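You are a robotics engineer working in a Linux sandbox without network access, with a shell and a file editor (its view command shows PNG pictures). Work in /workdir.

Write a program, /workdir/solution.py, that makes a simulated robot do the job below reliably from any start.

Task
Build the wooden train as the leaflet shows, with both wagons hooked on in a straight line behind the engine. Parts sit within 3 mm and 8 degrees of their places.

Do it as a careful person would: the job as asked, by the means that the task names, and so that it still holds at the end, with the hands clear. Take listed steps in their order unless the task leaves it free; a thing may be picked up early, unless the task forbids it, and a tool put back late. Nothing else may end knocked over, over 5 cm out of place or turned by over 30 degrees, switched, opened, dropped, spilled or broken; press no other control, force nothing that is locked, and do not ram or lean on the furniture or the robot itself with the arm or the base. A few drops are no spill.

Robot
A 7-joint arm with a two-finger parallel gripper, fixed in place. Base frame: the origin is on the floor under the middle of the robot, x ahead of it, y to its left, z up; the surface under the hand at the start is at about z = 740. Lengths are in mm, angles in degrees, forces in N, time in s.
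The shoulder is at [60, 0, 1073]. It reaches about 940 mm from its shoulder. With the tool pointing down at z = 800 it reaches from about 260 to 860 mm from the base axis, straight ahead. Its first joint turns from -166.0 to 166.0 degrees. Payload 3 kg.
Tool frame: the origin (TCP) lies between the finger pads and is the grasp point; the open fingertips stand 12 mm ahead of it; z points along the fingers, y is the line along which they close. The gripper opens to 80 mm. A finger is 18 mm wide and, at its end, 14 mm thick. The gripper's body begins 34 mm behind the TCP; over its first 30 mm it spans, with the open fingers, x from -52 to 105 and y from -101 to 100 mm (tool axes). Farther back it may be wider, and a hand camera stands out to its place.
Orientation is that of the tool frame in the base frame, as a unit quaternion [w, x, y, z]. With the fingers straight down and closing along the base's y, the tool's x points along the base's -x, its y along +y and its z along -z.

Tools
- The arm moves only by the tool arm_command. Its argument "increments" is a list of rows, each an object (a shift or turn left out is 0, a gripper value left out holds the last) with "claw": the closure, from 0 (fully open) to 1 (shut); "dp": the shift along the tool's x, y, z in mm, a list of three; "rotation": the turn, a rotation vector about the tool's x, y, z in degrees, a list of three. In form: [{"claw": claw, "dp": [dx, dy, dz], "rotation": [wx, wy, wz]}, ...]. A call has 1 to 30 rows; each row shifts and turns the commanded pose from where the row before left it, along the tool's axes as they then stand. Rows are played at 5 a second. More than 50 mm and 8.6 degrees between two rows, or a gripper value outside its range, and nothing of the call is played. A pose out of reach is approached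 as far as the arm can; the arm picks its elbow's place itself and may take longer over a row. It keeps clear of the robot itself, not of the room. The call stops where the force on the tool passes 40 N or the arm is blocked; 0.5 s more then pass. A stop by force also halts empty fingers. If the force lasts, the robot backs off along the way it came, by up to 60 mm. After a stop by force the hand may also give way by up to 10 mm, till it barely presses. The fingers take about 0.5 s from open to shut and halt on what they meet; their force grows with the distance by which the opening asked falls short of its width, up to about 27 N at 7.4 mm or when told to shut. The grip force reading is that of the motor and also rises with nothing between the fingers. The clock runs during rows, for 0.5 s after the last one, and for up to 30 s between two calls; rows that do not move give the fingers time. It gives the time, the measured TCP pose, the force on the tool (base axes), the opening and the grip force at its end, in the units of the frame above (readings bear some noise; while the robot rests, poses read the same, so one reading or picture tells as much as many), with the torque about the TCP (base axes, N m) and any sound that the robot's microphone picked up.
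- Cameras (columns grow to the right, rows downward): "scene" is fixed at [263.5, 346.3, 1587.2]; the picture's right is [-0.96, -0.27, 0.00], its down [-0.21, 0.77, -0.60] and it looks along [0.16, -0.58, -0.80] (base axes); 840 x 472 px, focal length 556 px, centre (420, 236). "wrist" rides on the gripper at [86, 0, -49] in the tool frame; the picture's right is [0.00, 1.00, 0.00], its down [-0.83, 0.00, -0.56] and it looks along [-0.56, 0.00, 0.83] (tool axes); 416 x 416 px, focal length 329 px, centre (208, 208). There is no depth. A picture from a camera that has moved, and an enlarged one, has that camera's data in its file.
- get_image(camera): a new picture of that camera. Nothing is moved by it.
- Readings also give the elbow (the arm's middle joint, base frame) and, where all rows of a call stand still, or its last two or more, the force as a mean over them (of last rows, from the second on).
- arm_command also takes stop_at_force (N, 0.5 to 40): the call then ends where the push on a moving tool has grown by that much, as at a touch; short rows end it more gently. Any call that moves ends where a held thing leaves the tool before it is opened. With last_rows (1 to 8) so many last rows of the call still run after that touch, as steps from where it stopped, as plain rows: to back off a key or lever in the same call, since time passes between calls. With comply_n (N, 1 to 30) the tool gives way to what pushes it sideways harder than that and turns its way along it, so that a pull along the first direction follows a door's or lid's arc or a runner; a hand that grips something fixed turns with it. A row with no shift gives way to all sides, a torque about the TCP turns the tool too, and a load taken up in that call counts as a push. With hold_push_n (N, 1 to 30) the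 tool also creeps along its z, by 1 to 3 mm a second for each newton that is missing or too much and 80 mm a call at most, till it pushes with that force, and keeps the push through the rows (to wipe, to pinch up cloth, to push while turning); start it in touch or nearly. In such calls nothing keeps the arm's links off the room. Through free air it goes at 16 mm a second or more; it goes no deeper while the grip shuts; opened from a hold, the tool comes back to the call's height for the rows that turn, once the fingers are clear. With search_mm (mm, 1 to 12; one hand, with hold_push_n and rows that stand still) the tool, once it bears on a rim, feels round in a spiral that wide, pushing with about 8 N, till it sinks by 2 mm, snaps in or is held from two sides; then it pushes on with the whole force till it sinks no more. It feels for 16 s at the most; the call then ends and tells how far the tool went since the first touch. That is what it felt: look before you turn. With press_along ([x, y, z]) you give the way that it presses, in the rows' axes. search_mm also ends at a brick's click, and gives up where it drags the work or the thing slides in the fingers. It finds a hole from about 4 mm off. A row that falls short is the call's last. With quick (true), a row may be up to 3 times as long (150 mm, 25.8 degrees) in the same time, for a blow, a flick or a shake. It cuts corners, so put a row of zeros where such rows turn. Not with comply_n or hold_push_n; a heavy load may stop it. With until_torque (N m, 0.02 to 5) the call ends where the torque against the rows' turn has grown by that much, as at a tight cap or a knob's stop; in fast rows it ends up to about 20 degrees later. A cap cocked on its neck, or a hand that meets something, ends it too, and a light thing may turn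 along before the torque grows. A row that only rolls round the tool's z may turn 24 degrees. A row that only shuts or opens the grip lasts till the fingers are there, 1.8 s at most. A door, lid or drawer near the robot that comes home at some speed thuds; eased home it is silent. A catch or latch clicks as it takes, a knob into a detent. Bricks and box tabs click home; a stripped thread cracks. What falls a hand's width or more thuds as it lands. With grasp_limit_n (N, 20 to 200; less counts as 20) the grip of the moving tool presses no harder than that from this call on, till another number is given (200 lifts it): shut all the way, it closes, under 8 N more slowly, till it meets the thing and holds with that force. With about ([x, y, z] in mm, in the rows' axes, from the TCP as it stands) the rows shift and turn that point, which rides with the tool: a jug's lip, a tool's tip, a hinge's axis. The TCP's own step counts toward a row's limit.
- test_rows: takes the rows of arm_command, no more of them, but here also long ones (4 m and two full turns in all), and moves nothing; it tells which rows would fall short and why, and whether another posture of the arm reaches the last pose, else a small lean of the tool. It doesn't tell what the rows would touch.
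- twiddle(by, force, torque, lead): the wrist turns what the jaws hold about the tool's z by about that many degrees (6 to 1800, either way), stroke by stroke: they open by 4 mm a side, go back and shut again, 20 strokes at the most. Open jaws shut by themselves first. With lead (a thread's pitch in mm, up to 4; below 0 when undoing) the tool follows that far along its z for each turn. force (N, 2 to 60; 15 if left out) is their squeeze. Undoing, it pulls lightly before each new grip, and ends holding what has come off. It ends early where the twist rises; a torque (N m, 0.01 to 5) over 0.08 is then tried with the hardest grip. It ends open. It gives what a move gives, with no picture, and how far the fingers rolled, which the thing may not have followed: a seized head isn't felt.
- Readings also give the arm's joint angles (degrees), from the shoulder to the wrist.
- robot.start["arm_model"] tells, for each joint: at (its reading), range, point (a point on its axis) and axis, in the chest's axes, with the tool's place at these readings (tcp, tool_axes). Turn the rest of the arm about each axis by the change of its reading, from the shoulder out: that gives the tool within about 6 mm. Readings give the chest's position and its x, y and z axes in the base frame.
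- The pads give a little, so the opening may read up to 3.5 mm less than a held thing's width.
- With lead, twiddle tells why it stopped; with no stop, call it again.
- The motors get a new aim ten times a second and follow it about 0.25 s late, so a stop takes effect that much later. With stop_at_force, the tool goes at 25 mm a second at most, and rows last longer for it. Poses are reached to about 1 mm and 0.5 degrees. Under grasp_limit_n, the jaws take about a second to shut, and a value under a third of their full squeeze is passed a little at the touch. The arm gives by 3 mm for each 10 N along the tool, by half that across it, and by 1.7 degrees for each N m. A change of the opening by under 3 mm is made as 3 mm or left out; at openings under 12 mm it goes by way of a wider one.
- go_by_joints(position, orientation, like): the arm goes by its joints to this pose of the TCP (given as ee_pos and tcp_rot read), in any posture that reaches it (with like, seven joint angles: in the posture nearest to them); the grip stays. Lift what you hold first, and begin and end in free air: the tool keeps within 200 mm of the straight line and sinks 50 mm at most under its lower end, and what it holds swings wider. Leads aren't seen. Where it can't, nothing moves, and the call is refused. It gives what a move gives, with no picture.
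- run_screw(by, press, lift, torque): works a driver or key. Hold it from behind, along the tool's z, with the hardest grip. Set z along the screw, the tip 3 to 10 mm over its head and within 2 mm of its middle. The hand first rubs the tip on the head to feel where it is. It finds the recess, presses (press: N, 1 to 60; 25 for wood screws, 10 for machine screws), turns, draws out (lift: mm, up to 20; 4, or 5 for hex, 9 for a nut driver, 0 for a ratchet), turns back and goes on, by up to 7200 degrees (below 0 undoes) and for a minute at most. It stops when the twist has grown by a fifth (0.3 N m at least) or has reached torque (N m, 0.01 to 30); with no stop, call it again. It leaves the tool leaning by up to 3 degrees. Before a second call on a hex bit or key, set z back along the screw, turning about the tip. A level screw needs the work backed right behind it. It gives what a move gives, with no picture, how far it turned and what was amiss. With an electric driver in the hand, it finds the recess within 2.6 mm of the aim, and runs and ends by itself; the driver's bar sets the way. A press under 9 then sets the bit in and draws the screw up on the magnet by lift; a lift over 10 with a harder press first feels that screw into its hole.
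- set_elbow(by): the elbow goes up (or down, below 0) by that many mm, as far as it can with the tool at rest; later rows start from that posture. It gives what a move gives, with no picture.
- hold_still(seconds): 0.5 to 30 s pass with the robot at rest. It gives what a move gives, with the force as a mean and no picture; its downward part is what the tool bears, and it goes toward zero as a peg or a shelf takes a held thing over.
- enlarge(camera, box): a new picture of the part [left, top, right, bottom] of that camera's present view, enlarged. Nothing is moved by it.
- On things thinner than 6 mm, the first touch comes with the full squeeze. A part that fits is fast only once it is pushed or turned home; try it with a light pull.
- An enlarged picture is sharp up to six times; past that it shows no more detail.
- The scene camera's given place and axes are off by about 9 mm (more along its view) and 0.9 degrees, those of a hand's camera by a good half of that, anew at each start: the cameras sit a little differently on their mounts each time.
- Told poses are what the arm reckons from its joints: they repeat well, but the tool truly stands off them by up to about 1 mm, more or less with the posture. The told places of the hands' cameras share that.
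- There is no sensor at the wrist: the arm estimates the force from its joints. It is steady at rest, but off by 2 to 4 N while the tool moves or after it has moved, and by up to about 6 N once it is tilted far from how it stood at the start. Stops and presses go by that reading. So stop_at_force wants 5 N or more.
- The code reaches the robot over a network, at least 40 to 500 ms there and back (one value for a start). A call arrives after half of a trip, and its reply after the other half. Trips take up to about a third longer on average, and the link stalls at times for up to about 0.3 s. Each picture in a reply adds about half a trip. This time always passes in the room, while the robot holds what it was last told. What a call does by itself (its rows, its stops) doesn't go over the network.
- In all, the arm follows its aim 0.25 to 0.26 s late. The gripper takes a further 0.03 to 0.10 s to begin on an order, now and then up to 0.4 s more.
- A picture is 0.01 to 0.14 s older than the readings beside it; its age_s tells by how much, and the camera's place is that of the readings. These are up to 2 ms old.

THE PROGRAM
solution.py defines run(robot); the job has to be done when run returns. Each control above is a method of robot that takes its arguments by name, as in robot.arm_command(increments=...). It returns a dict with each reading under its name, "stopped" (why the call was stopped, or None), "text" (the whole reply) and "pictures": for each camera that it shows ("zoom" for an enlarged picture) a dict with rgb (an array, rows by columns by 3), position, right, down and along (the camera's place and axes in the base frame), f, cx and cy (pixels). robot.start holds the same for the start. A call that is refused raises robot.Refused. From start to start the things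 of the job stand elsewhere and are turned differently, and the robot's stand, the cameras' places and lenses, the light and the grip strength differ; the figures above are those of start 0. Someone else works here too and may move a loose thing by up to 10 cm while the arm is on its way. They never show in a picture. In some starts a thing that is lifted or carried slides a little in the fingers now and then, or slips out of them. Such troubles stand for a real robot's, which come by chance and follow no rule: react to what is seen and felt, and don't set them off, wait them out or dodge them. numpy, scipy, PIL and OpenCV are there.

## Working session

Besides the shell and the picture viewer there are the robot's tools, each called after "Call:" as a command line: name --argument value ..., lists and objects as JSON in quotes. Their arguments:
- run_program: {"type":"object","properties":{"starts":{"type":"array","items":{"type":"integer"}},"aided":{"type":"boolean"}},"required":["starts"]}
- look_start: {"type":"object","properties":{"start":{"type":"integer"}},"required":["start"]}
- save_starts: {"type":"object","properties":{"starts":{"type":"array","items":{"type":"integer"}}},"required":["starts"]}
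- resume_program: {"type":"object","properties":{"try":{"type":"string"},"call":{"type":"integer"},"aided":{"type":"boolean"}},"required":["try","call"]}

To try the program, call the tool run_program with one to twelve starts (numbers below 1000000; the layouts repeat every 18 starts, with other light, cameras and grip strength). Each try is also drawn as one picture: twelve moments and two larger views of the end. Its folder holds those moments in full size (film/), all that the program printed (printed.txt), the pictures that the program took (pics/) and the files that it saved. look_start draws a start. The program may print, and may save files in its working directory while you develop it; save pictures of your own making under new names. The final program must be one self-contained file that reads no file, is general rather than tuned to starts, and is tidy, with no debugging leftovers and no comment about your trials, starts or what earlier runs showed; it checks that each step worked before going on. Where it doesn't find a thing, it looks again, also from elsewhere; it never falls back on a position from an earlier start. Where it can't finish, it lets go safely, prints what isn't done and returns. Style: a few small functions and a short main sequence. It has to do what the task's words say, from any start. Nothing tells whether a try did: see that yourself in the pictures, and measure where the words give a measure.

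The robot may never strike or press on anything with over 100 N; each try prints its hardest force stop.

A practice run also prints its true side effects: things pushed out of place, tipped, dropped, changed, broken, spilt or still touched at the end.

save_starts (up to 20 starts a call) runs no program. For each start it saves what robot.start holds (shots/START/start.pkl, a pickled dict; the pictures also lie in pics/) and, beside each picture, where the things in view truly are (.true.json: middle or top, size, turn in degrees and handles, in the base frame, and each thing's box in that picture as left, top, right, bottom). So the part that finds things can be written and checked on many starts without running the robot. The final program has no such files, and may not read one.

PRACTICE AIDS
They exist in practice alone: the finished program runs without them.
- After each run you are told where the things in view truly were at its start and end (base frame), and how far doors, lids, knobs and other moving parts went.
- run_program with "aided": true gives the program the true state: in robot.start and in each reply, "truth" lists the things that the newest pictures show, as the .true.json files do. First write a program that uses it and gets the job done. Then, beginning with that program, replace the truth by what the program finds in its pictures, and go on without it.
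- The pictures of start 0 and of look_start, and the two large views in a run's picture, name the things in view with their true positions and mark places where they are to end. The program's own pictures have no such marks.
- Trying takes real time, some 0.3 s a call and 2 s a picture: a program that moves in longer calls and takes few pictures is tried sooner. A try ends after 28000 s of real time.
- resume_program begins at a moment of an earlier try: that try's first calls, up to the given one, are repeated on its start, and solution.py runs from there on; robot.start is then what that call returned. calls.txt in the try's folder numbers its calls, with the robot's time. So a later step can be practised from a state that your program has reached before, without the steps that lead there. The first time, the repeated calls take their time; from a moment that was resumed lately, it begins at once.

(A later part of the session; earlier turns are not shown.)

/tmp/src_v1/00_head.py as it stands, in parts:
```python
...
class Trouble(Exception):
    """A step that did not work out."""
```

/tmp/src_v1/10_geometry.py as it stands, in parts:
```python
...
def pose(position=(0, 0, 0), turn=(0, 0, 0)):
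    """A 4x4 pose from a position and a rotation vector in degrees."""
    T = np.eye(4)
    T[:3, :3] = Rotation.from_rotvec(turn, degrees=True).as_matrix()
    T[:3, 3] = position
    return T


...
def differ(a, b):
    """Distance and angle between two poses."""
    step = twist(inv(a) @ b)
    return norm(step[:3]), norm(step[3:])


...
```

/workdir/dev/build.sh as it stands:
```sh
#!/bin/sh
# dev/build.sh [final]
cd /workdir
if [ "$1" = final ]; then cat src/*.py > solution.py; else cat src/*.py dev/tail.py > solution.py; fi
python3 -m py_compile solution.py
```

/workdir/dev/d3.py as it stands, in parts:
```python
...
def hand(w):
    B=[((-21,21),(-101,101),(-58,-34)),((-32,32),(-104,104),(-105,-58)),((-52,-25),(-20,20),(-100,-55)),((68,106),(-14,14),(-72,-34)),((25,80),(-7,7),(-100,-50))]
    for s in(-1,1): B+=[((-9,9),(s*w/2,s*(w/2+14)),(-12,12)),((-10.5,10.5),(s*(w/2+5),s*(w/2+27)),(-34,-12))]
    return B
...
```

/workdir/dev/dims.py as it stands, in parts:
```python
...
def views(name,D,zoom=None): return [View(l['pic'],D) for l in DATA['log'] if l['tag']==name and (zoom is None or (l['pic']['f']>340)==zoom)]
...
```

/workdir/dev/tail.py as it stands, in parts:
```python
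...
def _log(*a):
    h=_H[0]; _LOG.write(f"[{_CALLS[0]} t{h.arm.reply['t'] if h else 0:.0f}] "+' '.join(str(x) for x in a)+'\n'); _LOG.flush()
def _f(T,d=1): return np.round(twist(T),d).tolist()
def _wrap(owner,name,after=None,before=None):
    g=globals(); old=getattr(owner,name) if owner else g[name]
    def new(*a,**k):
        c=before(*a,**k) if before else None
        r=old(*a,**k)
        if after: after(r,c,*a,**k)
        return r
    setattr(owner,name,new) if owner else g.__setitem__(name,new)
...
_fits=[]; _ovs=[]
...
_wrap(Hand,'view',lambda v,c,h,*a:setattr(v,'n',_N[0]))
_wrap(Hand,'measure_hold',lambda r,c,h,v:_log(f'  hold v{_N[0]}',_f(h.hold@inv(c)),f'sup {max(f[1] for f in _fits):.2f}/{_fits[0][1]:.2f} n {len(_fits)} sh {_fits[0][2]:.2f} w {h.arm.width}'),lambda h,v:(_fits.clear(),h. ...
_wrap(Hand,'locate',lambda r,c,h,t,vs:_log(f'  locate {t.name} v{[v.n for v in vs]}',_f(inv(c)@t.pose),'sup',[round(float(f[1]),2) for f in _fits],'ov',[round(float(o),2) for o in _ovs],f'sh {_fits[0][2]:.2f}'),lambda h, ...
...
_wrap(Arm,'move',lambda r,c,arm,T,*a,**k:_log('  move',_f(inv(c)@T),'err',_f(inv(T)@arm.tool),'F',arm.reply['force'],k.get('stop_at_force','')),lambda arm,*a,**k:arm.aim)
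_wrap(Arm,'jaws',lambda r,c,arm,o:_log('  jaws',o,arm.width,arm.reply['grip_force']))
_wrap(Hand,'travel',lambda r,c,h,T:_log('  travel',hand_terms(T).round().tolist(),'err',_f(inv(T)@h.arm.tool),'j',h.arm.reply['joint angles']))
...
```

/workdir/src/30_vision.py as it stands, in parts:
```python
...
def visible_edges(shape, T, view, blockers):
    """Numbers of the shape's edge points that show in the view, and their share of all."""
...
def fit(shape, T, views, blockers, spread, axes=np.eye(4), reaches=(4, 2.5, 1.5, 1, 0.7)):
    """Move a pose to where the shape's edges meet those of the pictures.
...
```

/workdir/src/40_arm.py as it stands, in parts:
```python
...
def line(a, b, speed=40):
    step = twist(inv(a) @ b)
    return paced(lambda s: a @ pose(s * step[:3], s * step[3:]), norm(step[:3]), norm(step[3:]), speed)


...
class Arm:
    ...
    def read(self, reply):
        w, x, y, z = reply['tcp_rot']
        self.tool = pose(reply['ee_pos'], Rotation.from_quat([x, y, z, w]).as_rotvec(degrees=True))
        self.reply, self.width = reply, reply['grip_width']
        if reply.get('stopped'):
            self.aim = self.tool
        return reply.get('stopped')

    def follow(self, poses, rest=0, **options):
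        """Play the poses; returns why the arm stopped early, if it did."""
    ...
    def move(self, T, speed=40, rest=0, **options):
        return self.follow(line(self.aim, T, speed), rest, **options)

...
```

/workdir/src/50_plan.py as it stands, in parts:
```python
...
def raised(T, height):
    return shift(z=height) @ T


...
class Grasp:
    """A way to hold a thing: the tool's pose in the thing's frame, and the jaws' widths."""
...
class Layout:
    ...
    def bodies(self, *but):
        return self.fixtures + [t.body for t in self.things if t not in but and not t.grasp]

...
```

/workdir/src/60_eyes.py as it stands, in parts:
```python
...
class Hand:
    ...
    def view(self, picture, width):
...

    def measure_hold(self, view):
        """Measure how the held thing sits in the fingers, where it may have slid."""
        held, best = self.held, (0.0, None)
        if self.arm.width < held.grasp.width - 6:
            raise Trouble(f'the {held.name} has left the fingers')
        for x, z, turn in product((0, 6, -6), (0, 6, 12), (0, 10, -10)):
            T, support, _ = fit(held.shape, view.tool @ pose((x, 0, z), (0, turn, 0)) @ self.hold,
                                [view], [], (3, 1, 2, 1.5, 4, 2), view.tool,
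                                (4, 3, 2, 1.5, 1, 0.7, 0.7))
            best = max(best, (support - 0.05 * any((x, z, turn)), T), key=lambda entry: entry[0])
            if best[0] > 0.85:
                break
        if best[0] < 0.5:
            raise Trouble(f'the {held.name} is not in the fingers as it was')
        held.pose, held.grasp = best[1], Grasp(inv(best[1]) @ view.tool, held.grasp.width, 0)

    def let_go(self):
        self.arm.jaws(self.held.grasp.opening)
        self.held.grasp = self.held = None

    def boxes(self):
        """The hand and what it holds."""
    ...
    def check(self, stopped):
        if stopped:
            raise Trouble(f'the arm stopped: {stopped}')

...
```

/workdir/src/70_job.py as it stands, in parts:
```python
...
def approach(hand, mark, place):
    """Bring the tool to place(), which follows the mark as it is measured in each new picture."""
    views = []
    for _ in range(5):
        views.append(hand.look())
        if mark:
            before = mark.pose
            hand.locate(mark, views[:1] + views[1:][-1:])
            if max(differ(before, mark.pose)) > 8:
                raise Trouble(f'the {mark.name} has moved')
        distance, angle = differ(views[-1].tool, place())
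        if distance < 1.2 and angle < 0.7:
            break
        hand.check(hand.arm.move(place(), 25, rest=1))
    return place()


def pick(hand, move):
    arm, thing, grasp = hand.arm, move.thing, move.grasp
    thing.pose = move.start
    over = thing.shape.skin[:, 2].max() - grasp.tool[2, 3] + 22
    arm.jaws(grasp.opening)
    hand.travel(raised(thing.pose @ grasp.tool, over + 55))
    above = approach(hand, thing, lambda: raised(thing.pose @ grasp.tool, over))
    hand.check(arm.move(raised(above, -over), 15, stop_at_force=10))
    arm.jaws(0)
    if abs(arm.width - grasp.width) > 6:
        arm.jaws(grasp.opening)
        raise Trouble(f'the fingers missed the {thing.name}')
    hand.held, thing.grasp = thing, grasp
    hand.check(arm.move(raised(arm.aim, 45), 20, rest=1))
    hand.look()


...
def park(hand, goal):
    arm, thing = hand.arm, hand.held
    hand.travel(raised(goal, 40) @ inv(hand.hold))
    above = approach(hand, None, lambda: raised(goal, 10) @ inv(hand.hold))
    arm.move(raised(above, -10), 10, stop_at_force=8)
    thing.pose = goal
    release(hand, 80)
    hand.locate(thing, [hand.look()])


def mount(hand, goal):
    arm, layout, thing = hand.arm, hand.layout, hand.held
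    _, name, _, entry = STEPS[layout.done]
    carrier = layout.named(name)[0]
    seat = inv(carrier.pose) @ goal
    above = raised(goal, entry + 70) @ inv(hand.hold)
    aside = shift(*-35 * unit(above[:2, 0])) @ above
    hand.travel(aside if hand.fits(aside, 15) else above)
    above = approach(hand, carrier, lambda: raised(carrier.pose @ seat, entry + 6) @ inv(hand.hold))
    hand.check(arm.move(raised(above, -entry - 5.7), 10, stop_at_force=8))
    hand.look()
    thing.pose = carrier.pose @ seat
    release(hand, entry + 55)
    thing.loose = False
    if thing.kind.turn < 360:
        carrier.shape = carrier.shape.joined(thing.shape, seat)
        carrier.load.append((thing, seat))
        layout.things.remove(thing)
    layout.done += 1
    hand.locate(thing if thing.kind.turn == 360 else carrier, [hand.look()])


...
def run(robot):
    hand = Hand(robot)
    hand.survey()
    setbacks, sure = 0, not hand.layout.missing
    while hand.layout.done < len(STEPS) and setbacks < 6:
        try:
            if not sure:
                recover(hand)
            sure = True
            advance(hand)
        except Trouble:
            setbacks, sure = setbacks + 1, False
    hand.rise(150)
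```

```bash
cd /workdir; grep -n "" runs/011_start9/log.txt | sed -n 24,140p | cut -c1-200
```

```text
24:[34 t57]   find lamp 17 [(0.94, 813, -342, 740, 0), (0.32, 341, -478, 740, 0), (0.26, 341, -525, 740, 1)]
25:[34 t57] surveyed [('engine', 671, -23), ('goods wagon', 686, -473), ('milk wagon', 601, -514), ('plank', 508, 123), ('boiler', 449, 19), ('orange block', 478, -391), ('teal block', 784, 23), ('spa
26:[34 t57] MOVE 0 boiler seat cost 21 grip [0.0, 0.0, 26.0] 44 from [3.0, 390.0, 766.0, 26.0, -11.0, -5.0] to [-0.0, 618.0, 796.0, 69.0, -4.0, -11.0]
27:[35 t68]   jaws 57 57.1 0.1
28:[36 t74]   travel [3.0, 390.0, 857.0, 26.0, -11.0, -5.0] err [-0.1, 0.0, -0.4, 0.2, 0.1, -0.3] j [0.6, 3.0, 3.4, 150.6, -8.8, 37.7, -17.8]
29:[37 t74]   locate boiler v[18] [-0.1, 0.3, 0.4, -0.0, -0.1, -0.3] sup [0.99] ov [0.98] sh 1.00
30:[38 t76]   move [-11.2, 0.3, 53.5, -0.1, -0.1, 0.3] err [-0.4, -0.9, 0.3, -0.2, -0.1, 0.1] F [0.7, 3.2, -1.7] 
31:[39 t76]   locate boiler v[18, 19] [-0.1, 0.0, 0.0, 0.0, -0.1, 0.1] sup [1.0] ov [0.98] sh 1.00
32:[40 t79]   move [-7.2, 0.0, 35.2, -0.0, -0.1, -0.1] err [0.0, -0.2, 0.1, -0.2, 0.0, 0.2] F [-1.2, 2.5, 0.0] 10
33:[41 t81]   jaws 0 42.6 39.5
34:[42 t83]   move [9.2, 0.0, -44.1, 0.0, -0.0, -0.0] err [0.5, -0.2, -0.1, -0.2, 0.0, 0.2] F [-2.4, 1.8, -2.2] 
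35:[43 t83]   hold v20 [0.4, 0.6, -0.3, 0.3, -0.4, 0.2] sup 0.96/0.96 n 1 sh 0.60 w 42.6
36:[44 t86]   travel [2.0, 632.0, 886.0, 66.0, -5.0, -11.0] err [0.0, -0.4, 0.3, -0.1, -0.1, 0.2] j [-0.2, 30.6, 5.7, 102.9, -17.0, 53.8, -52.3]
37:[45 t86]   hold v21 [0.1, -0.0, 0.1, 0.1, 0.1, 0.0] sup 0.95/0.95 n 1 sh 0.60 w 42.6
38:[45 t86]   locate engine v[21] [-0.0, -0.1, 0.1, 0.0, -0.0, -0.1] sup [0.84] ov [0.9] sh 0.77
39:[46 t89]   move [20.3, -0.3, 69.9, -0.1, -0.1, 0.1] err [0.2, -0.8, 0.3, -0.0, -0.0, 0.1] F [-1.4, 2.9, 0.5] 
40:[47 t89]   hold v22 [0.1, 0.1, -0.2, -0.2, -0.1, -0.1] sup 0.99/0.99 n 1 sh 0.60 w 42.6
41:[47 t89]   locate engine v[21, 22] [0.3, 0.0, 0.1, 0.0, 0.0, 0.1] sup [0.88] ov [0.91] sh 0.77
42:[48 t91]   move [-5.4, -0.2, 25.5, 0.2, 0.1, 0.0] err [0.1, -0.4, -0.7, -0.1, -0.3, -0.0] F [-2.7, 2.6, 0.8] 8
43:[49 t91]   hold v23 [0.3, 0.1, -0.2, -0.1, -0.1, -0.2] sup 0.82/0.82 n 27 sh 0.60 w 42.6
44:[50 t93]   jaws 57 56.8 0.1
45:[51 t95]   move [16.2, 0.2, -73.5, -0.0, 0.0, -0.0] err [0.5, -0.8, -0.1, -0.2, -0.2, -0.0] F [-0.8, 3.3, -0.3] 
46:[52 t95]   locate engine v[24] [-0.2, 0.5, -0.5, -0.0, 0.0, -0.5] sup [0.78] ov [0.88] sh 0.98
47:[52 t95] MOVE 1 cab seat cost 4 grip [0.0, 0.0, 36.0] 50 from [-9.0, 740.0, 776.0, 110.0, 0.0, -0.0] to [-6.0, 600.0, 806.0, 73.0, 0.0, -0.0]
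48:[53 t97]   jaws 63 62.7 0.0
49:[54 t100]   travel [-9.0, 740.0, 861.0, 110.0, 0.0, -0.0] err [0.6, -0.5, -0.5, -0.0, -0.0, 0.0] j [-17.8, 49.2, 12.1, 76.4, -11.1, 55.6, -104.8]
50:[55 t100]   locate cab v[25] [-0.2, 1.0, 1.0, -0.0, -0.1, 1.2] sup [0.97] ov [0.98] sh 1.00
51:[56 t103]   move [0.3, 1.0, 54.0, 0.0, -0.1, -1.2] err [0.1, -1.0, 0.3, -0.1, 0.0, -0.1] F [-3.2, 2.8, 1.2] 
52:[57 t103]   locate cab v[25, 26] [0.4, 0.1, -0.5, -0.0, -0.1, -0.1] sup [0.87] ov [0.98] sh 1.00
53:[58 t104]   move [-0.3, 0.1, 0.5, 0.0, -0.1, 0.1] err [0.4, -1.2, -0.5, -0.1, 0.1, -0.2] F [-3.2, 2.8, 1.2] 
54:[59 t104]   locate cab v[25, 27] [-0.0, 0.0, -0.0, -0.0, 0.0, -0.0] sup [0.88] ov [0.98] sh 1.00
55:[60 t106]   move [0.0, 0.0, 0.0, 0.0, 0.0, 0.0] err [0.4, -1.3, -0.5, -0.1, 0.1, -0.2] F [-3.1, 2.8, 1.2] 
56:[61 t106]   locate cab v[25, 28] [0.0, 0.0, -0.0, 0.0, 0.0, -0.0] sup [0.87] ov [0.98] sh 1.00
57:[62 t108]   move [-0.0, 0.0, 0.0, -0.0, 0.0, 0.0] err [0.4, -1.3, -0.5, -0.1, 0.1, -0.2] F [-3.1, 2.9, 1.2] 
58:[63 t108]   locate cab v[25, 29] [0.0, -0.0, 0.0, -0.0, -0.0, -0.0] sup [0.87] ov [0.98] sh 1.00
59:[64 t110]   move [-0.0, -0.0, -0.0, 0.0, -0.0, 0.0] err [0.4, -1.2, -0.5, -0.1, 0.1, -0.2] F [-3.1, 2.8, 1.2] 
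60:[65 t112]   move [0.1, 0.0, 30.0, 0.0, -0.0, -0.0] err [0.6, -0.7, -0.4, -0.3, 0.1, -0.2] F [0.5, 4.3, 0.0] 10
61:[66 t113]   jaws 0 50.2 40.3
62:[67 t115]   move [-0.2, -0.0, -45.0, 0.0, -0.0, -0.0] err [-0.1, -0.8, -0.4, -0.3, 0.1, -0.2] F [-0.8, 4.4, -2.7] 
63:[68 t115]   hold v30 [0.5, 0.4, -0.6, 0.9, -1.9, 0.9] sup 1.00/1.00 n 1 sh 0.62 w 50.2
64:[69 t119]   travel [-2.0, 611.0, 928.0, 71.0, -1.0, -1.0] err [0.0, -0.7, 0.4, 0.0, -0.1, -0.2] j [-11.8, 21.5, 10.3, 111.7, -6.7, 48.8, -66.3]
65:[70 t119]   hold v31 [-0.8, 0.1, 0.4, -0.1, 1.6, -0.2] sup 1.00/1.00 n 1 sh 0.62 w 50.2
66:[70 t119]   locate engine v[31] [0.0, -0.0, 0.1, -0.1, -0.0, 0.1] sup [0.74] ov [0.88] sh 0.94
67:[71 t121]   move [33.8, -1.4, 64.5, -0.1, -1.6, 0.1] err [-0.4, -0.4, 0.1, -0.2, 0.2, 0.2] F [2.0, 4.0, -0.4] 
68:[72 t121]   hold v32 [0.2, 0.0, -0.1, -0.2, 0.0, -0.4] sup 1.00/1.00 n 1 sh 0.62 w 50.2
69:[72 t121]   locate engine v[31, 32] [0.0, 0.0, 0.3, 0.0, -0.0, 0.0] sup [0.82] ov [0.88] sh 0.94
70:[73 t125]   move [-0.4, -1.1, 58.7, 0.2, -0.0, 0.4] err [0.0, -0.7, -0.1, 0.1, -0.3, -0.2] F [-0.9, 3.8, 3.3] 8
71:[74 t125]   hold v33 [0.1, 0.0, -0.2, 0.3, -0.1, 0.3] sup 0.92/0.92 n 1 sh 0.62 w 50.2
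72:[75 t127]   jaws 63 63.0 0.1
73:[76 t129]   move [0.4, 1.4, -108.2, -0.0, -0.0, 0.0] err [0.6, -0.3, 0.1, 0.1, 0.2, -0.2] F [-1.4, 2.6, -3.8] 
74:[77 t129]   locate engine v[34] [-0.5, 0.3, 0.3, 0.1, 0.1, 0.5] sup [0.75] ov [0.9] sh 1.00
75:[77 t129] MOVE 2 roof seat cost 11 grip [0.0, 0.0, 14.0] 42 from [-11.0, 467.0, 754.0, 16.0, 0.0, -0.0] to [-6.0, 600.0, 828.0, -16.0, 0.0, 0.0]
76:[78 t131]   jaws 55 55.1 0.1
77:[79 t136]   travel [-11.0, 467.0, 832.0, 16.0, 0.0, -0.0] err [-0.5, -0.5, 1.2, 0.0, -0.1, -0.2] j [-13.1, 13.8, 1.9, 143.5, -1.0, 22.6, -15.6]
78:[80 t136]   locate roof v[35] [1.0, -0.5, -1.0, 0.0, 0.0, -0.3] sup [0.99] ov [0.98] sh 1.00
79:[81 t138]   move [-0.5, 1.0, 56.0, 0.0, 0.0, 0.3] err [-0.3, -0.3, 0.6, 0.0, -0.1, -0.0] F [-1.2, 2.8, 0.8] 
80:[82 t138] TROUBLE the roof is not where it was v36 [0.0] [0.0]
81:[83 t141]   move [0.0, -0.0, -86.1, -0.0, 0.0, -0.0] err [0.1, -0.6, 0.8, 0.0, -0.1, -0.0] F [-1.1, 3.8, -2.2] 
82:[84 t142]   jaws 80 79.9 0.1
83:[85 t145]   travel [-11.0, 426.0, 991.0, 0.0, -15.0, -0.0] err [-0.7, 0.2, 0.2, 0.1, -0.0, 0.2] j [-13.4, -6.2, 2.7, 136.0, 0.1, 65.2, 0.0]
84:[87 t149]   travel [-13.0, 462.0, 994.0, 72.0, -6.0, -19.0] err [-0.3, -1.0, 0.7, 0.0, 0.3, 0.0] j [-10.0, -4.1, 2.9, 134.9, -21.3, 59.4, -53.7]
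85:[89 t156]   travel [-9.0, 462.0, 994.0, -72.0, -6.0, 19.0] err [-0.2, 0.5, 0.6, 0.2, 0.1, 0.2] j [-14.9, -4.1, 0.3, 134.9, 21.3, 59.6, 53.8]
86:[90 t156]   LOST roof
87:[90 t156]   find roof 3 [(0.97, 549, -164, 740, 98)]
88:[90 t156] MOVE 2 roof seat cost 21 grip [0.0, 0.0, 16.0] 42 from [-19.0, 515.0, 756.0, 27.0, -11.0, -5.0] to [-6.0, 600.0, 830.0, -16.0, -12.0, 3.0]
89:[91 t158]   jaws 55 55.1 0.0
90:[92 t164]   travel [-19.0, 515.0, 832.0, 27.0, -11.0, -5.0] err [-0.5, -0.4, 0.4, -0.0, -0.1, 0.1] j [-15.6, 22.3, -1.8, 126.0, -6.4, 42.7, -20.2]
91:[93 t164]   locate roof v[40] [0.5, -0.2, -0.9, 0.0, -0.0, -1.1] sup [0.96] ov [0.98] sh 1.00
92:[94 t166]   move [-11.9, 0.5, 54.6, -0.2, 0.0, 1.1] err [-0.4, -0.7, 0.0, -0.0, 0.0, -0.3] F [0.4, 2.0, 1.9] 
93:[95 t166]   locate roof v[40, 41] [0.0, -0.0, 0.3, 0.0, 0.0, -0.0] sup [0.8] ov [0.96] sh 1.00
94:[96 t168]   move [-4.4, 0.0, 20.5, -0.0, 0.0, 0.0] err [-0.3, 0.0, 0.5, -0.0, 0.0, -0.3] F [-1.1, 3.1, 1.0] 10
95:[97 t170]   jaws 0 41.2 39.7
96:[98 t172]   move [9.4, -0.0, -44.0, 0.0, -0.0, 0.0] err [-0.0, -0.3, 0.0, -0.0, 0.0, -0.3] F [-1.2, 1.9, -0.9] 
97:[99 t172]   hold v42 [0.4, 0.5, -1.2, 0.1, -0.1, 0.3] sup 0.97/0.97 n 1 sh 0.53 w 41.2
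98:[100 t176]   travel [-6.0, 634.0, 908.0, -15.0, -12.0, 3.0] err [-0.6, 0.4, 0.1, -0.0, 0.2, -0.1] j [-8.5, 31.9, 1.5, 95.8, 2.7, 64.2, 12.7]
99:[101 t176]   hold v43 [-0.0, 0.0, 0.0, 0.0, 0.0, -0.0] sup 0.93/0.93 n 1 sh 0.53 w 41.2
100:[101 t176]   locate engine v[43] [-0.4, 0.1, -0.3, -0.1, -0.1, 0.3] sup [0.83] ov [0.94] sh 1.00
101:[102 t178]   move [20.3, 0.3, 70.0, 0.1, 0.0, -0.2] err [-0.6, 0.3, 0.5, -0.2, 0.1, 0.1] F [0.5, 2.0, -0.4] 
102:[103 t178]   hold v44 [0.0, -0.0, -0.0, -0.1, 0.1, 0.0] sup 0.95/0.95 n 1 sh 0.53 w 41.2
103:[103 t178]   locate engine v[43, 44] [-0.1, -0.0, 0.1, -0.1, -0.0, -0.0] sup [0.67] ov [0.9] sh 1.00
104:[104 t180]   move [-3.2, 0.2, 14.4, 0.1, 0.0, 0.0] err [-0.5, -0.1, 0.2, -0.3, 0.1, 0.1] F [0.1, 3.4, 3.2] 8
105:[105 t180]   hold v45 [-0.1, -0.0, 0.1, 0.0, -0.1, -0.1] sup 0.94/0.94 n 1 sh 0.54 w 41.2
106:[106 t182]   jaws 55 55.1 0.0
107:[107 t183]   move [13.6, -0.0, -62.7, -0.0, 0.0, -0.0] err [0.2, 0.2, -0.1, -0.3, 0.1, 0.1] F [0.1, 1.4, -1.4] 
108:[108 t183]   locate engine v[46] [-0.4, 0.4, -0.1, 0.1, 0.2, -0.1] sup [0.81] ov [0.92] sh 1.00
109:[108 t183] MOVE 3 dome seat cost 35 grip [0.0, 0.0, 26.0] 22 from [12.0, 563.0, 766.0, 64.0, 0.0, -0.0] to [-2.0, 613.0, 822.0, 70.0, -0.0, 0.0]
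110:[109 t186]   jaws 35 35.3 0.2
111:[110 t191]   travel [12.0, 563.0, 851.0, 64.0, 0.0, -0.0] err [-0.4, -0.3, 0.5, -0.2, 0.0, 0.0] j [-6.5, 23.5, 17.9, 124.2, -12.6, 34.0, -54.8]
112:[111 t191]   locate dome v[47] [-0.5, 0.9, 0.4, 0.0, 0.0, 0.3] sup [1.0] ov [0.94] sh 1.00
113:[112 t193]   move [0.5, 0.9, 54.6, -0.0, 0.0, -0.3] err [0.1, -0.6, 0.8, -0.2, 0.0, 0.3] F [-1.7, 2.9, 1.1] 
114:[113 t193]   locate dome v[47, 48] [-0.1, 0.2, 0.3, 0.0, -0.0, 0.1] sup [1.0] ov [0.92] sh 1.00
115:[114 t195]   move [0.1, 0.2, -0.3, -0.0, -0.0, -0.1] err [-0.0, -0.7, 1.1, -0.1, -0.1, -0.1] F [-1.6, 3.5, 1.1] 
116:[115 t195]   locate dome v[47, 49] [0.0, -0.0, -0.3, -0.0, 0.0, 0.3] sup [0.97] ov [0.92] sh 1.00
117:[116 t196]   move [-0.0, -0.0, 0.3, 0.0, 0.0, -0.3] err [0.0, -0.7, 0.8, -0.1, -0.1, 0.3] F [-1.6, 3.5, 1.1] 
118:[117 t196]   locate dome v[47, 50] [0.1, 0.0, -0.1, -0.0, -0.0, 0.1] sup [1.0] ov [0.93] sh 1.00
119:[118 t198]   move [-0.1, 0.0, 0.1, 0.0, -0.0, -0.1] err [0.1, -0.7, 0.7, -0.2, 0.0, -0.2] F [-2.3, 3.2, 1.1] 
120:[119 t198]   locate dome v[47, 51] [-0.1, 0.1, 0.1, -0.0, -0.0, 0.1] sup [1.0] ov [0.93] sh 1.00
121:[120 t200]   move [0.1, 0.1, -0.1, 0.0, -0.0, -0.1] err [0.0, -0.8, 0.8, -0.2, 0.0, -0.1] F [-2.3, 3.2, 1.1] 
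122:[121 t202]   move [0.0, 0.0, 30.0, 0.0, -0.0, 0.0] err [-0.4, 0.2, 0.6, -0.2, 0.0, -0.1] F [-0.9, 5.0, 1.9] 10
123:[122 t203]   jaws 0 20.8 40.1
124:[123 t205]   move [-0.0, -0.0, -45.0, 0.0, -0.0, 0.0] err [-0.0, 0.2, 0.8, -0.2, 0.0, -0.1] F [-1.5, 3.3, -2.3] 
125:[124 t205]   hold v52 [-1.9, 0.4, 1.5, -0.4, 0.6, -0.2] sup 0.91/0.91 n 1 sh 0.59 w 20.8
126:[125 t208]   travel [1.0, 626.0, 908.0, 67.0, 1.0, 0.0] err [0.1, -0.4, 1.2, 0.1, -0.2, -0.1] j [-13.8, 25.4, 15.5, 110.5, -8.5, 44.7, -62.0]
127:[126 t208]   hold v53 [0.0, -0.1, -0.0, -0.3, -0.3, -0.1] sup 0.93/0.93 n 1 sh 0.59 w 20.8
128:[126 t208]   locate engine v[53] [0.4, -0.1, -0.6, 0.1, -0.0, -0.0] sup [0.74] ov [0.95] sh 0.77
129:[127 t211]   move [36.1, 0.7, 64.2, 0.4, 0.3, 0.1] err [0.2, -0.1, 0.4, 0.1, -0.2, 0.2] F [-1.2, 1.7, -0.8] 
130:[128 t211]   hold v54 [0.4, -0.0, -0.1, -0.5, -0.3, -0.1] sup 0.90/0.90 n 1 sh 0.59 w 20.8
131:[128 t211]   locate engine v[53, 54] [-0.1, -0.3, -0.0, -0.2, -0.0, -0.2] sup [0.78] ov [0.95] sh 0.79
132:[129 t213]   move [-0.4, 0.3, 19.9, 0.3, 0.3, 0.3] err [-0.3, -0.0, 0.9, 0.2, 0.1, -0.1] F [-3.1, 4.0, 1.2] 8
133:[130 t213] TROUBLE the dome is not in the fingers as it was v55 [0.14, 0.08] [0.95]
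134:[131 t215]   move [-0.1, -0.9, -54.4, 0.0, 0.0, -0.0] err [0.4, 0.3, 1.0, 0.1, 0.1, -0.1] F [-3.7, 2.5, -2.9] 
135:[132 t220]   travel [-2.0, 571.0, 991.0, 0.0, -15.0, -0.0] err [-0.5, 0.3, 0.4, 0.1, 0.3, -0.2] j [-9.0, 17.5, 7.7, 105.0, -2.3, 72.9, 1.4]
136:[133 t220]   hold v56 [0.9, 0.2, -0.8, 1.1, 0.2, -0.1] sup 0.98/0.98 n 1 sh 0.57 w 20.8
137:[134 t224]   travel [-4.0, 607.0, 994.0, 72.0, -6.0, -19.0] err [-0.4, -0.2, 0.8, 0.1, 0.1, 0.3] j [-11.9, 19.5, 14.7, 104.0, -25.1, 67.8, -53.6]
138:[135 t224]   hold v57 [-0.6, 0.2, 0.4, 0.6, 0.3, -0.1] sup 0.96/0.96 n 1 sh 0.57 w 20.8
139:[136 t230]   travel [-0.0, 607.0, 994.0, -72.0, -6.0, 19.0] err [-0.1, 0.2, 0.6, -0.3, -0.1, -0.1] j [-9.6, 18.7, 4.8, 104.7, 18.6, 65.5, 58.0]
140:[137 t230]   hold v58 [0.0, -0.3, -0.1, -0.0, 0.3, -0.0] sup 1.00/1.00 n 1 sh 0.58 w 20.8
```

```bash
cd /workdir && OMP_NUM_THREADS=1 K=1.2 C=3 python3 dev/show.py 011_start9 54 55r 55 24 34 46
```

```text
(no output)
```

View /workdir/dev/a.png

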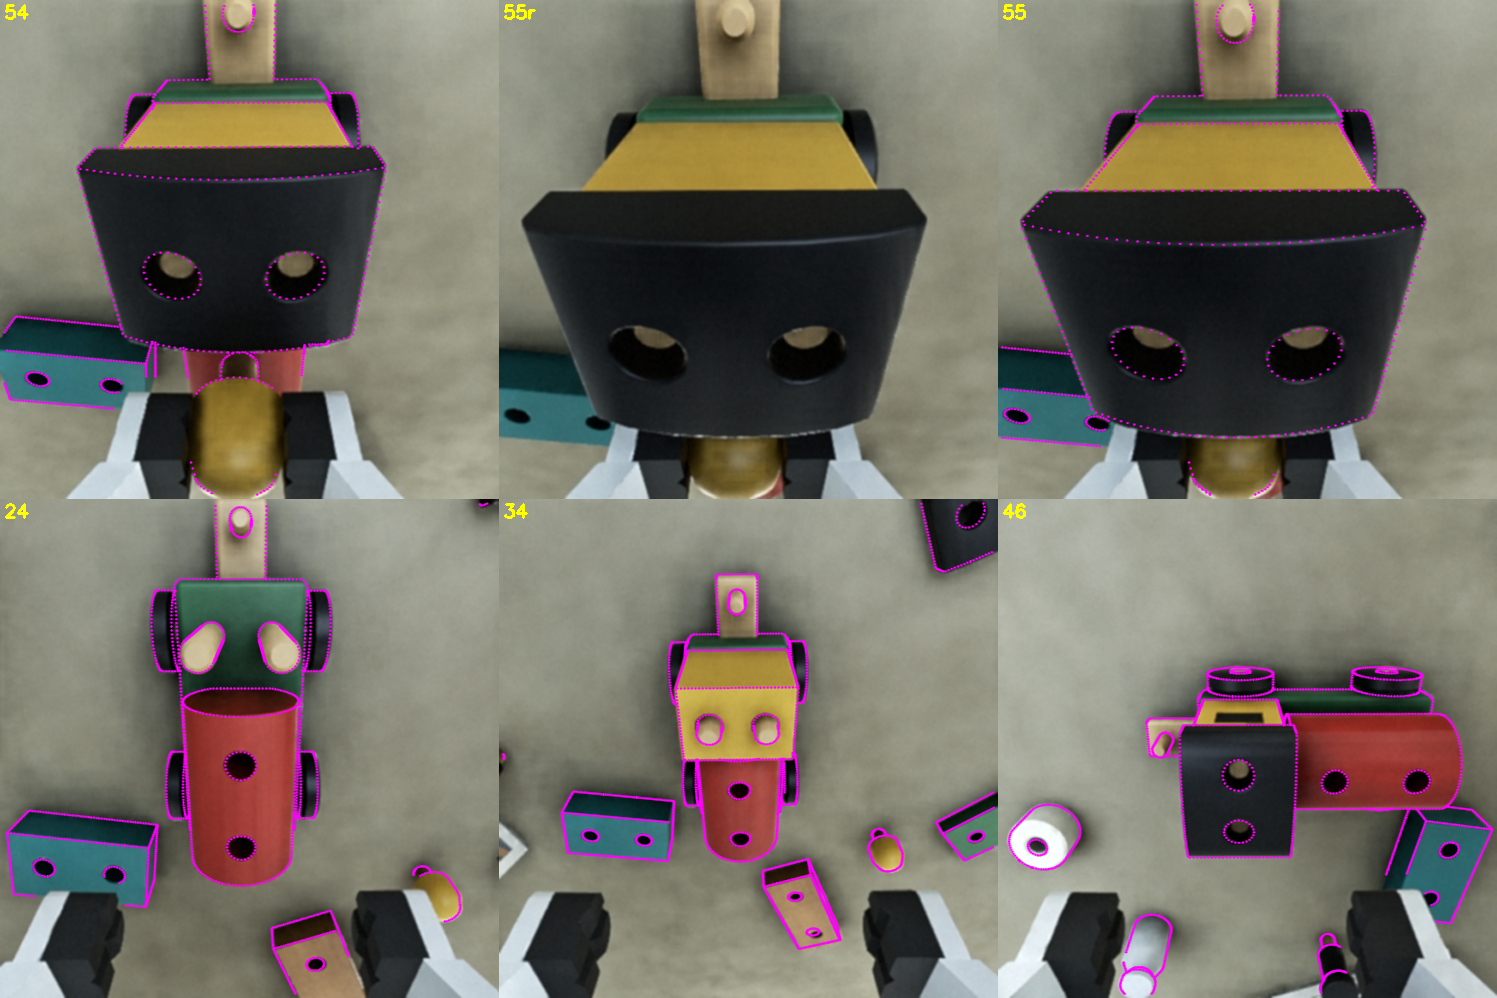

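```bash
cd /workdir && cat > dev/ed.py <<'EOF'
def sub(path, old, new, all=False):
    path='/workdir/'+path; s=open(path).read()
    assert s.count(old)>=1 and (all or s.count(old)==1), (path, s.count(old), old)
    open(path,'w').write(s.replace(old,new))
def between(path, a, b, new):
    path='/workdir/'+path; s=open(path).read()
    i=s.index(a); j=s.index(b,i+1) if b else len(s)
    open(path,'w').write(s[:i]+new+s[j:])
EOF
python3 - <<'EOF'
exec(open('/workdir/dev/ed.py').read())
between('src/60_eyes.py','    def measure_hold','    def let_go','''    def measure_hold(self, view):
        """Measure how the held thing sits in the fingers, where it may have slid."""
        held, blockers, best = self.held, self.layout.bodies(), (0.0, None)
        if self.arm.width < held.grasp.width - 6:
            raise Trouble(f'the {held.name} has left the fingers')
        held.pose = view.tool @ self.hold
        shown, bare = (visible_edges(*held.body, view, bodies)[1] for bodies in (blockers, []))
        if shown < 0.6 * bare:
            return
        for x, z, turn in product((0, 6, -6), (0, 6, 12), (0, 10, -10)):
            T, support, _ = fit(held.shape, view.tool @ pose((x, 0, z), (0, turn, 0)) @ self.hold,
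                                [view], blockers, (3, 1, 2, 1.5, 4, 2), view.tool,
                                (4, 3, 2, 1.5, 1, 0.7, 0.7))
            best = max(best, (support - 0.05 * any((x, z, turn)), T), key=lambda entry: entry[0])
            if best[0] > 0.8:
                break
        if best[0] < 0.5:
            raise Trouble(f'the {held.name} is not in the fingers as it was')
        held.pose, held.grasp = best[1], Grasp(inv(best[1]) @ view.tool, held.grasp.width, 0)

''')
sub('src/70_job.py','''        distance, angle = differ(views[-1].tool, place())
        if distance < 1.2 and angle < 0.7:
            break
        hand.check(hand.arm.move(place(), 25, rest=1))
    return place()
''','''        distance, angle = differ(hand.arm.aim, place())
        if distance < 2 and angle < 1.5:
            break
        hand.check(hand.arm.move(place(), 25, rest=1))
    return place()


def descend(arm, above, depth, force):
    """Go straight down from a pose close by; returns why the arm stopped early, if it did."""
    return arm.follow([above] + line(above, raised(above, -depth), 10), stop_at_force=force)
''')
sub('src/70_job.py',"arm.move(raised(above, -over), 15, stop_at_force=10)","descend(arm, above, over, 10)")
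sub('src/70_job.py',"arm.move(raised(above, -10), 10, stop_at_force=8)","descend(arm, above, 10, 8)")
sub('src/70_job.py',"arm.move(raised(above, -entry - 5.7), 10, stop_at_force=8)","descend(arm, above, entry + 5.7, 8)")
sub('dev/tail.py',"f'sup {max(f[1] for f in _fits):.2f}/{_fits[0][1]:.2f} n {len(_fits)} sh {_fits[0][2]:.2f} w {h.arm.width}')","f'sup {max(f[1] for f in _fits):.2f}/{_fits[0][1]:.2f} n {len(_fits)} sh {_fits[0][2]:.2f} w {h.arm.width}' if _fits else 'hidden')")
sub('dev/tail.py',"_wrap(Arm,'jaws'","_wrap(None,'descend',lambda r,c,arm,T,d,f:_log('  descend',round(d,1),'fix',_f(inv(c)@T),'err',_f(inv(raised(T,-d))@arm.tool),'F',arm.reply['force']),lambda arm,*a:arm.aim)\n_wrap(Arm,'jaws'")
sub('src/70_job.py',"setbacks < 6","setbacks < 5")
EOF
dev/build.sh
```

```text
(no output)
```

Call:
run_program --starts '[9,1]' --aided true

```text
start 9: the program ran to its end; ended at 528 s after 294 calls; force stops 0; side effects: ft milk is still touched; picture: runs/012_start9/film.png
truly, at the start (base frame, mm): toy engine middle [665.0, -37.0, 787.0], turned -112.0 degrees; red boiler block middle [449.0, 18.0, 760.0], turned -151.0 degrees; black chimney middle [830.0, -59.0, 762.0], turned -171.0 degrees; yellow steam dome middle [610.0, 115.0, 757.0], turned -82.0 degrees; yellow cab block middle [790.0, -115.0, 762.0], turned -77.0 degrees; black cab roof middle [519.0, -88.0, 748.0], turned -85.0 degrees; goods wagon middle [685.0, -471.0, 788.0], turned -92.0 degrees; orange long block middle [478.0, -389.0, 751.0], turned -2.0 degrees; white round block middle [675.0, -193.0, 751.0], turned 177.0 degrees; teal long block middle [784.0, 23.0, 751.0], turned 150.0 degrees; yellow round block middle [515.0, -487.0, 751.0], turned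 140.0 degrees; green plank middle [508.0, 123.0, 746.0], turned 19.0 degrees; milk wagon middle [601.0, -513.0, 767.0], turned -96.0 degrees; toy milk churn middle [774.0, -172.0, 763.0], turned -71.0 degrees; toy milk churn middle [442.0, -180.0, 763.0], turned -147.0 degrees; toy milk churn middle [425.0, -481.0, 763.0], turned 5.0 degrees
truly, at the end (base frame, mm): toy engine middle [669.0, -29.0, 787.0], turned -111.0 degrees; goods wagon middle [620.0, -158.0, 788.0], turned -111.0 degrees; orange long block middle [627.0, -142.0, 781.0], turned 69.0 degrees; white round block middle [607.0, -193.0, 781.0], turned 96.0 degrees; teal long block middle [613.0, -176.0, 803.0], turned 69.0 degrees; green plank middle [620.0, -159.0, 820.0], turned 68.0 degrees; milk wagon middle [563.0, -301.0, 917.0], turned -111.0 degrees; toy milk churn middle [774.0, -172.0, 763.0], turned -71.0 degrees; toy milk churn middle [442.0, -180.0, 763.0], turned -147.0 degrees; toy milk churn middle [425.0, -481.0, 763.0], turned 5.0 degrees; orange tail lamp middle [811.0, -341.0, 757.0], turned 120.0 degrees; milk wagon rear wheel middle [550.0, -336.0, 907.0], turned to 0.0 degrees (shut 0.0, open 360.0); goods wagon rear wheel middle [606.0, -193.0, 757.0], turned to -6.9 degrees (shut 0.0, open 360.0); goods wagon front wheel middle [633.0, -124.0, 757.0], turned to -15.9 degrees (shut 0.0, open 360.0); toy engine rear wheel middle [661.0, -50.0, 757.0], turned to -26.2 degrees (shut 0.0, open 360.0); toy engine front wheel middle [687.0, 19.0, 757.0], turned to -28.6 degrees (shut 0.0, open 360.0)
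truly, parts that move: milk wagon rear wheel turns from 0 (shut) to 360 (open) degrees: 0 at the start, 0 to 0 on the way, 0 at the end; goods wagon rear wheel turns from 0 (shut) to 360 (open) degrees: -6.9 at the start, -6.9 to -6.9 on the way, -6.9 at the end; goods wagon front wheel turns from 0 (shut) to 360 (open) degrees: -15.9 at the start, -15.9 to -15.9 on the way, -15.9 at the end; toy engine rear wheel turns from 0 (shut) to 360 (open) degrees: -26.2 at the start, -26.2 to -26.2 on the way, -26.2 at the end; toy engine front wheel turns from 0 (shut) to 360 (open) degrees: -28.6 at the start, -28.6 to -28.6 on the way, -28.6 at the end
done 11 real 493 cpu 43 ['2:the arm stopped: stopped in row 3: the force on th', '11:the goods wagon is not where it was', '11:the goods wagon is not where it was', '11:the goods wagon is not where it was', '11:the goods wagon is not where it was']

start 1: the program ran to its end; ended at 324 s after 186 calls; force stops 0; side effects: ft goods is still touched; picture: runs/012_start1/film.png
truly, at the start (base frame, mm): toy engine middle [564.0, -131.0, 787.0], turned -80.0 degrees; red boiler block middle [586.0, 196.0, 760.0], turned -171.0 degrees; black chimney middle [445.0, -56.0, 762.0], turned 53.0 degrees; yellow steam dome middle [596.0, -280.0, 757.0], turned 13.0 degrees; yellow cab block middle [678.0, -184.0, 762.0], turned 176.0 degrees; black cab roof middle [396.0, 166.0, 748.0], turned 176.0 degrees; goods wagon middle [677.0, -534.0, 788.0], turned -110.0 degrees; orange long block middle [669.0, -24.0, 751.0], turned -9.0 degrees; white round block middle [415.0, -293.0, 751.0], turned -163.0 degrees; teal long block middle [391.0, 15.0, 751.0], turned -89.0 degrees; yellow round block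 middle [387.0, -413.0, 751.0], turned 122.0 degrees; green plank middle [348.0, -139.0, 746.0], turned -106.0 degrees; milk wagon middle [453.0, -585.0, 767.0], turned -59.0 degrees; toy milk churn middle [512.0, -421.0, 763.0], turned -13.0 degrees; toy milk churn middle [347.0, -288.0, 763.0], turned 157.0 degrees; toy milk churn middle [569.0, -458.0, 763.0], turned 34.0 degrees
truly, at the end (base frame, mm): toy engine middle [564.0, -133.0, 787.0], turned -80.0 degrees; red boiler block middle [558.0, -99.0, 790.0], turned 99.0 degrees; black chimney middle [652.0, -331.0, 750.0], turned 33.0 degrees; yellow steam dome middle [554.0, -112.0, 818.0], turned -156.0 degrees; yellow cab block middle [568.0, -155.0, 792.0], turned 100.0 degrees; black cab roof middle [567.0, -155.0, 821.0], turned 99.0 degrees; goods wagon middle [617.0, -292.0, 964.0], turned -80.0 degrees; orange long block middle [669.0, -24.0, 751.0], turned -9.0 degrees; white round block middle [415.0, -293.0, 751.0], turned -163.0 degrees; teal long block middle [391.0, 15.0, 751.0], turned -89.0 degrees; yellow round block middle [387.0, -413.0, 751.0], turned 122.0 degrees; green plank middle [348.0, -139.0, 746.0], turned -106.0 degrees; milk wagon middle [453.0, -585.0, 767.0], turned -59.0 degrees; toy milk churn middle [512.0, -421.0, 763.0], turned -13.0 degrees; toy milk churn middle [347.0, -288.0, 763.0], turned 157.0 degrees; toy milk churn middle [569.0, -459.0, 763.0], turned 33.0 degrees
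done 5 real 316 cpu 40 ['3:the arm stopped: stopped in row 3: the force on th', '5:the engine is not where it was', '5:the engine is not where it was', '5:the engine is not where it was', '5:the engine is not where it was']
```

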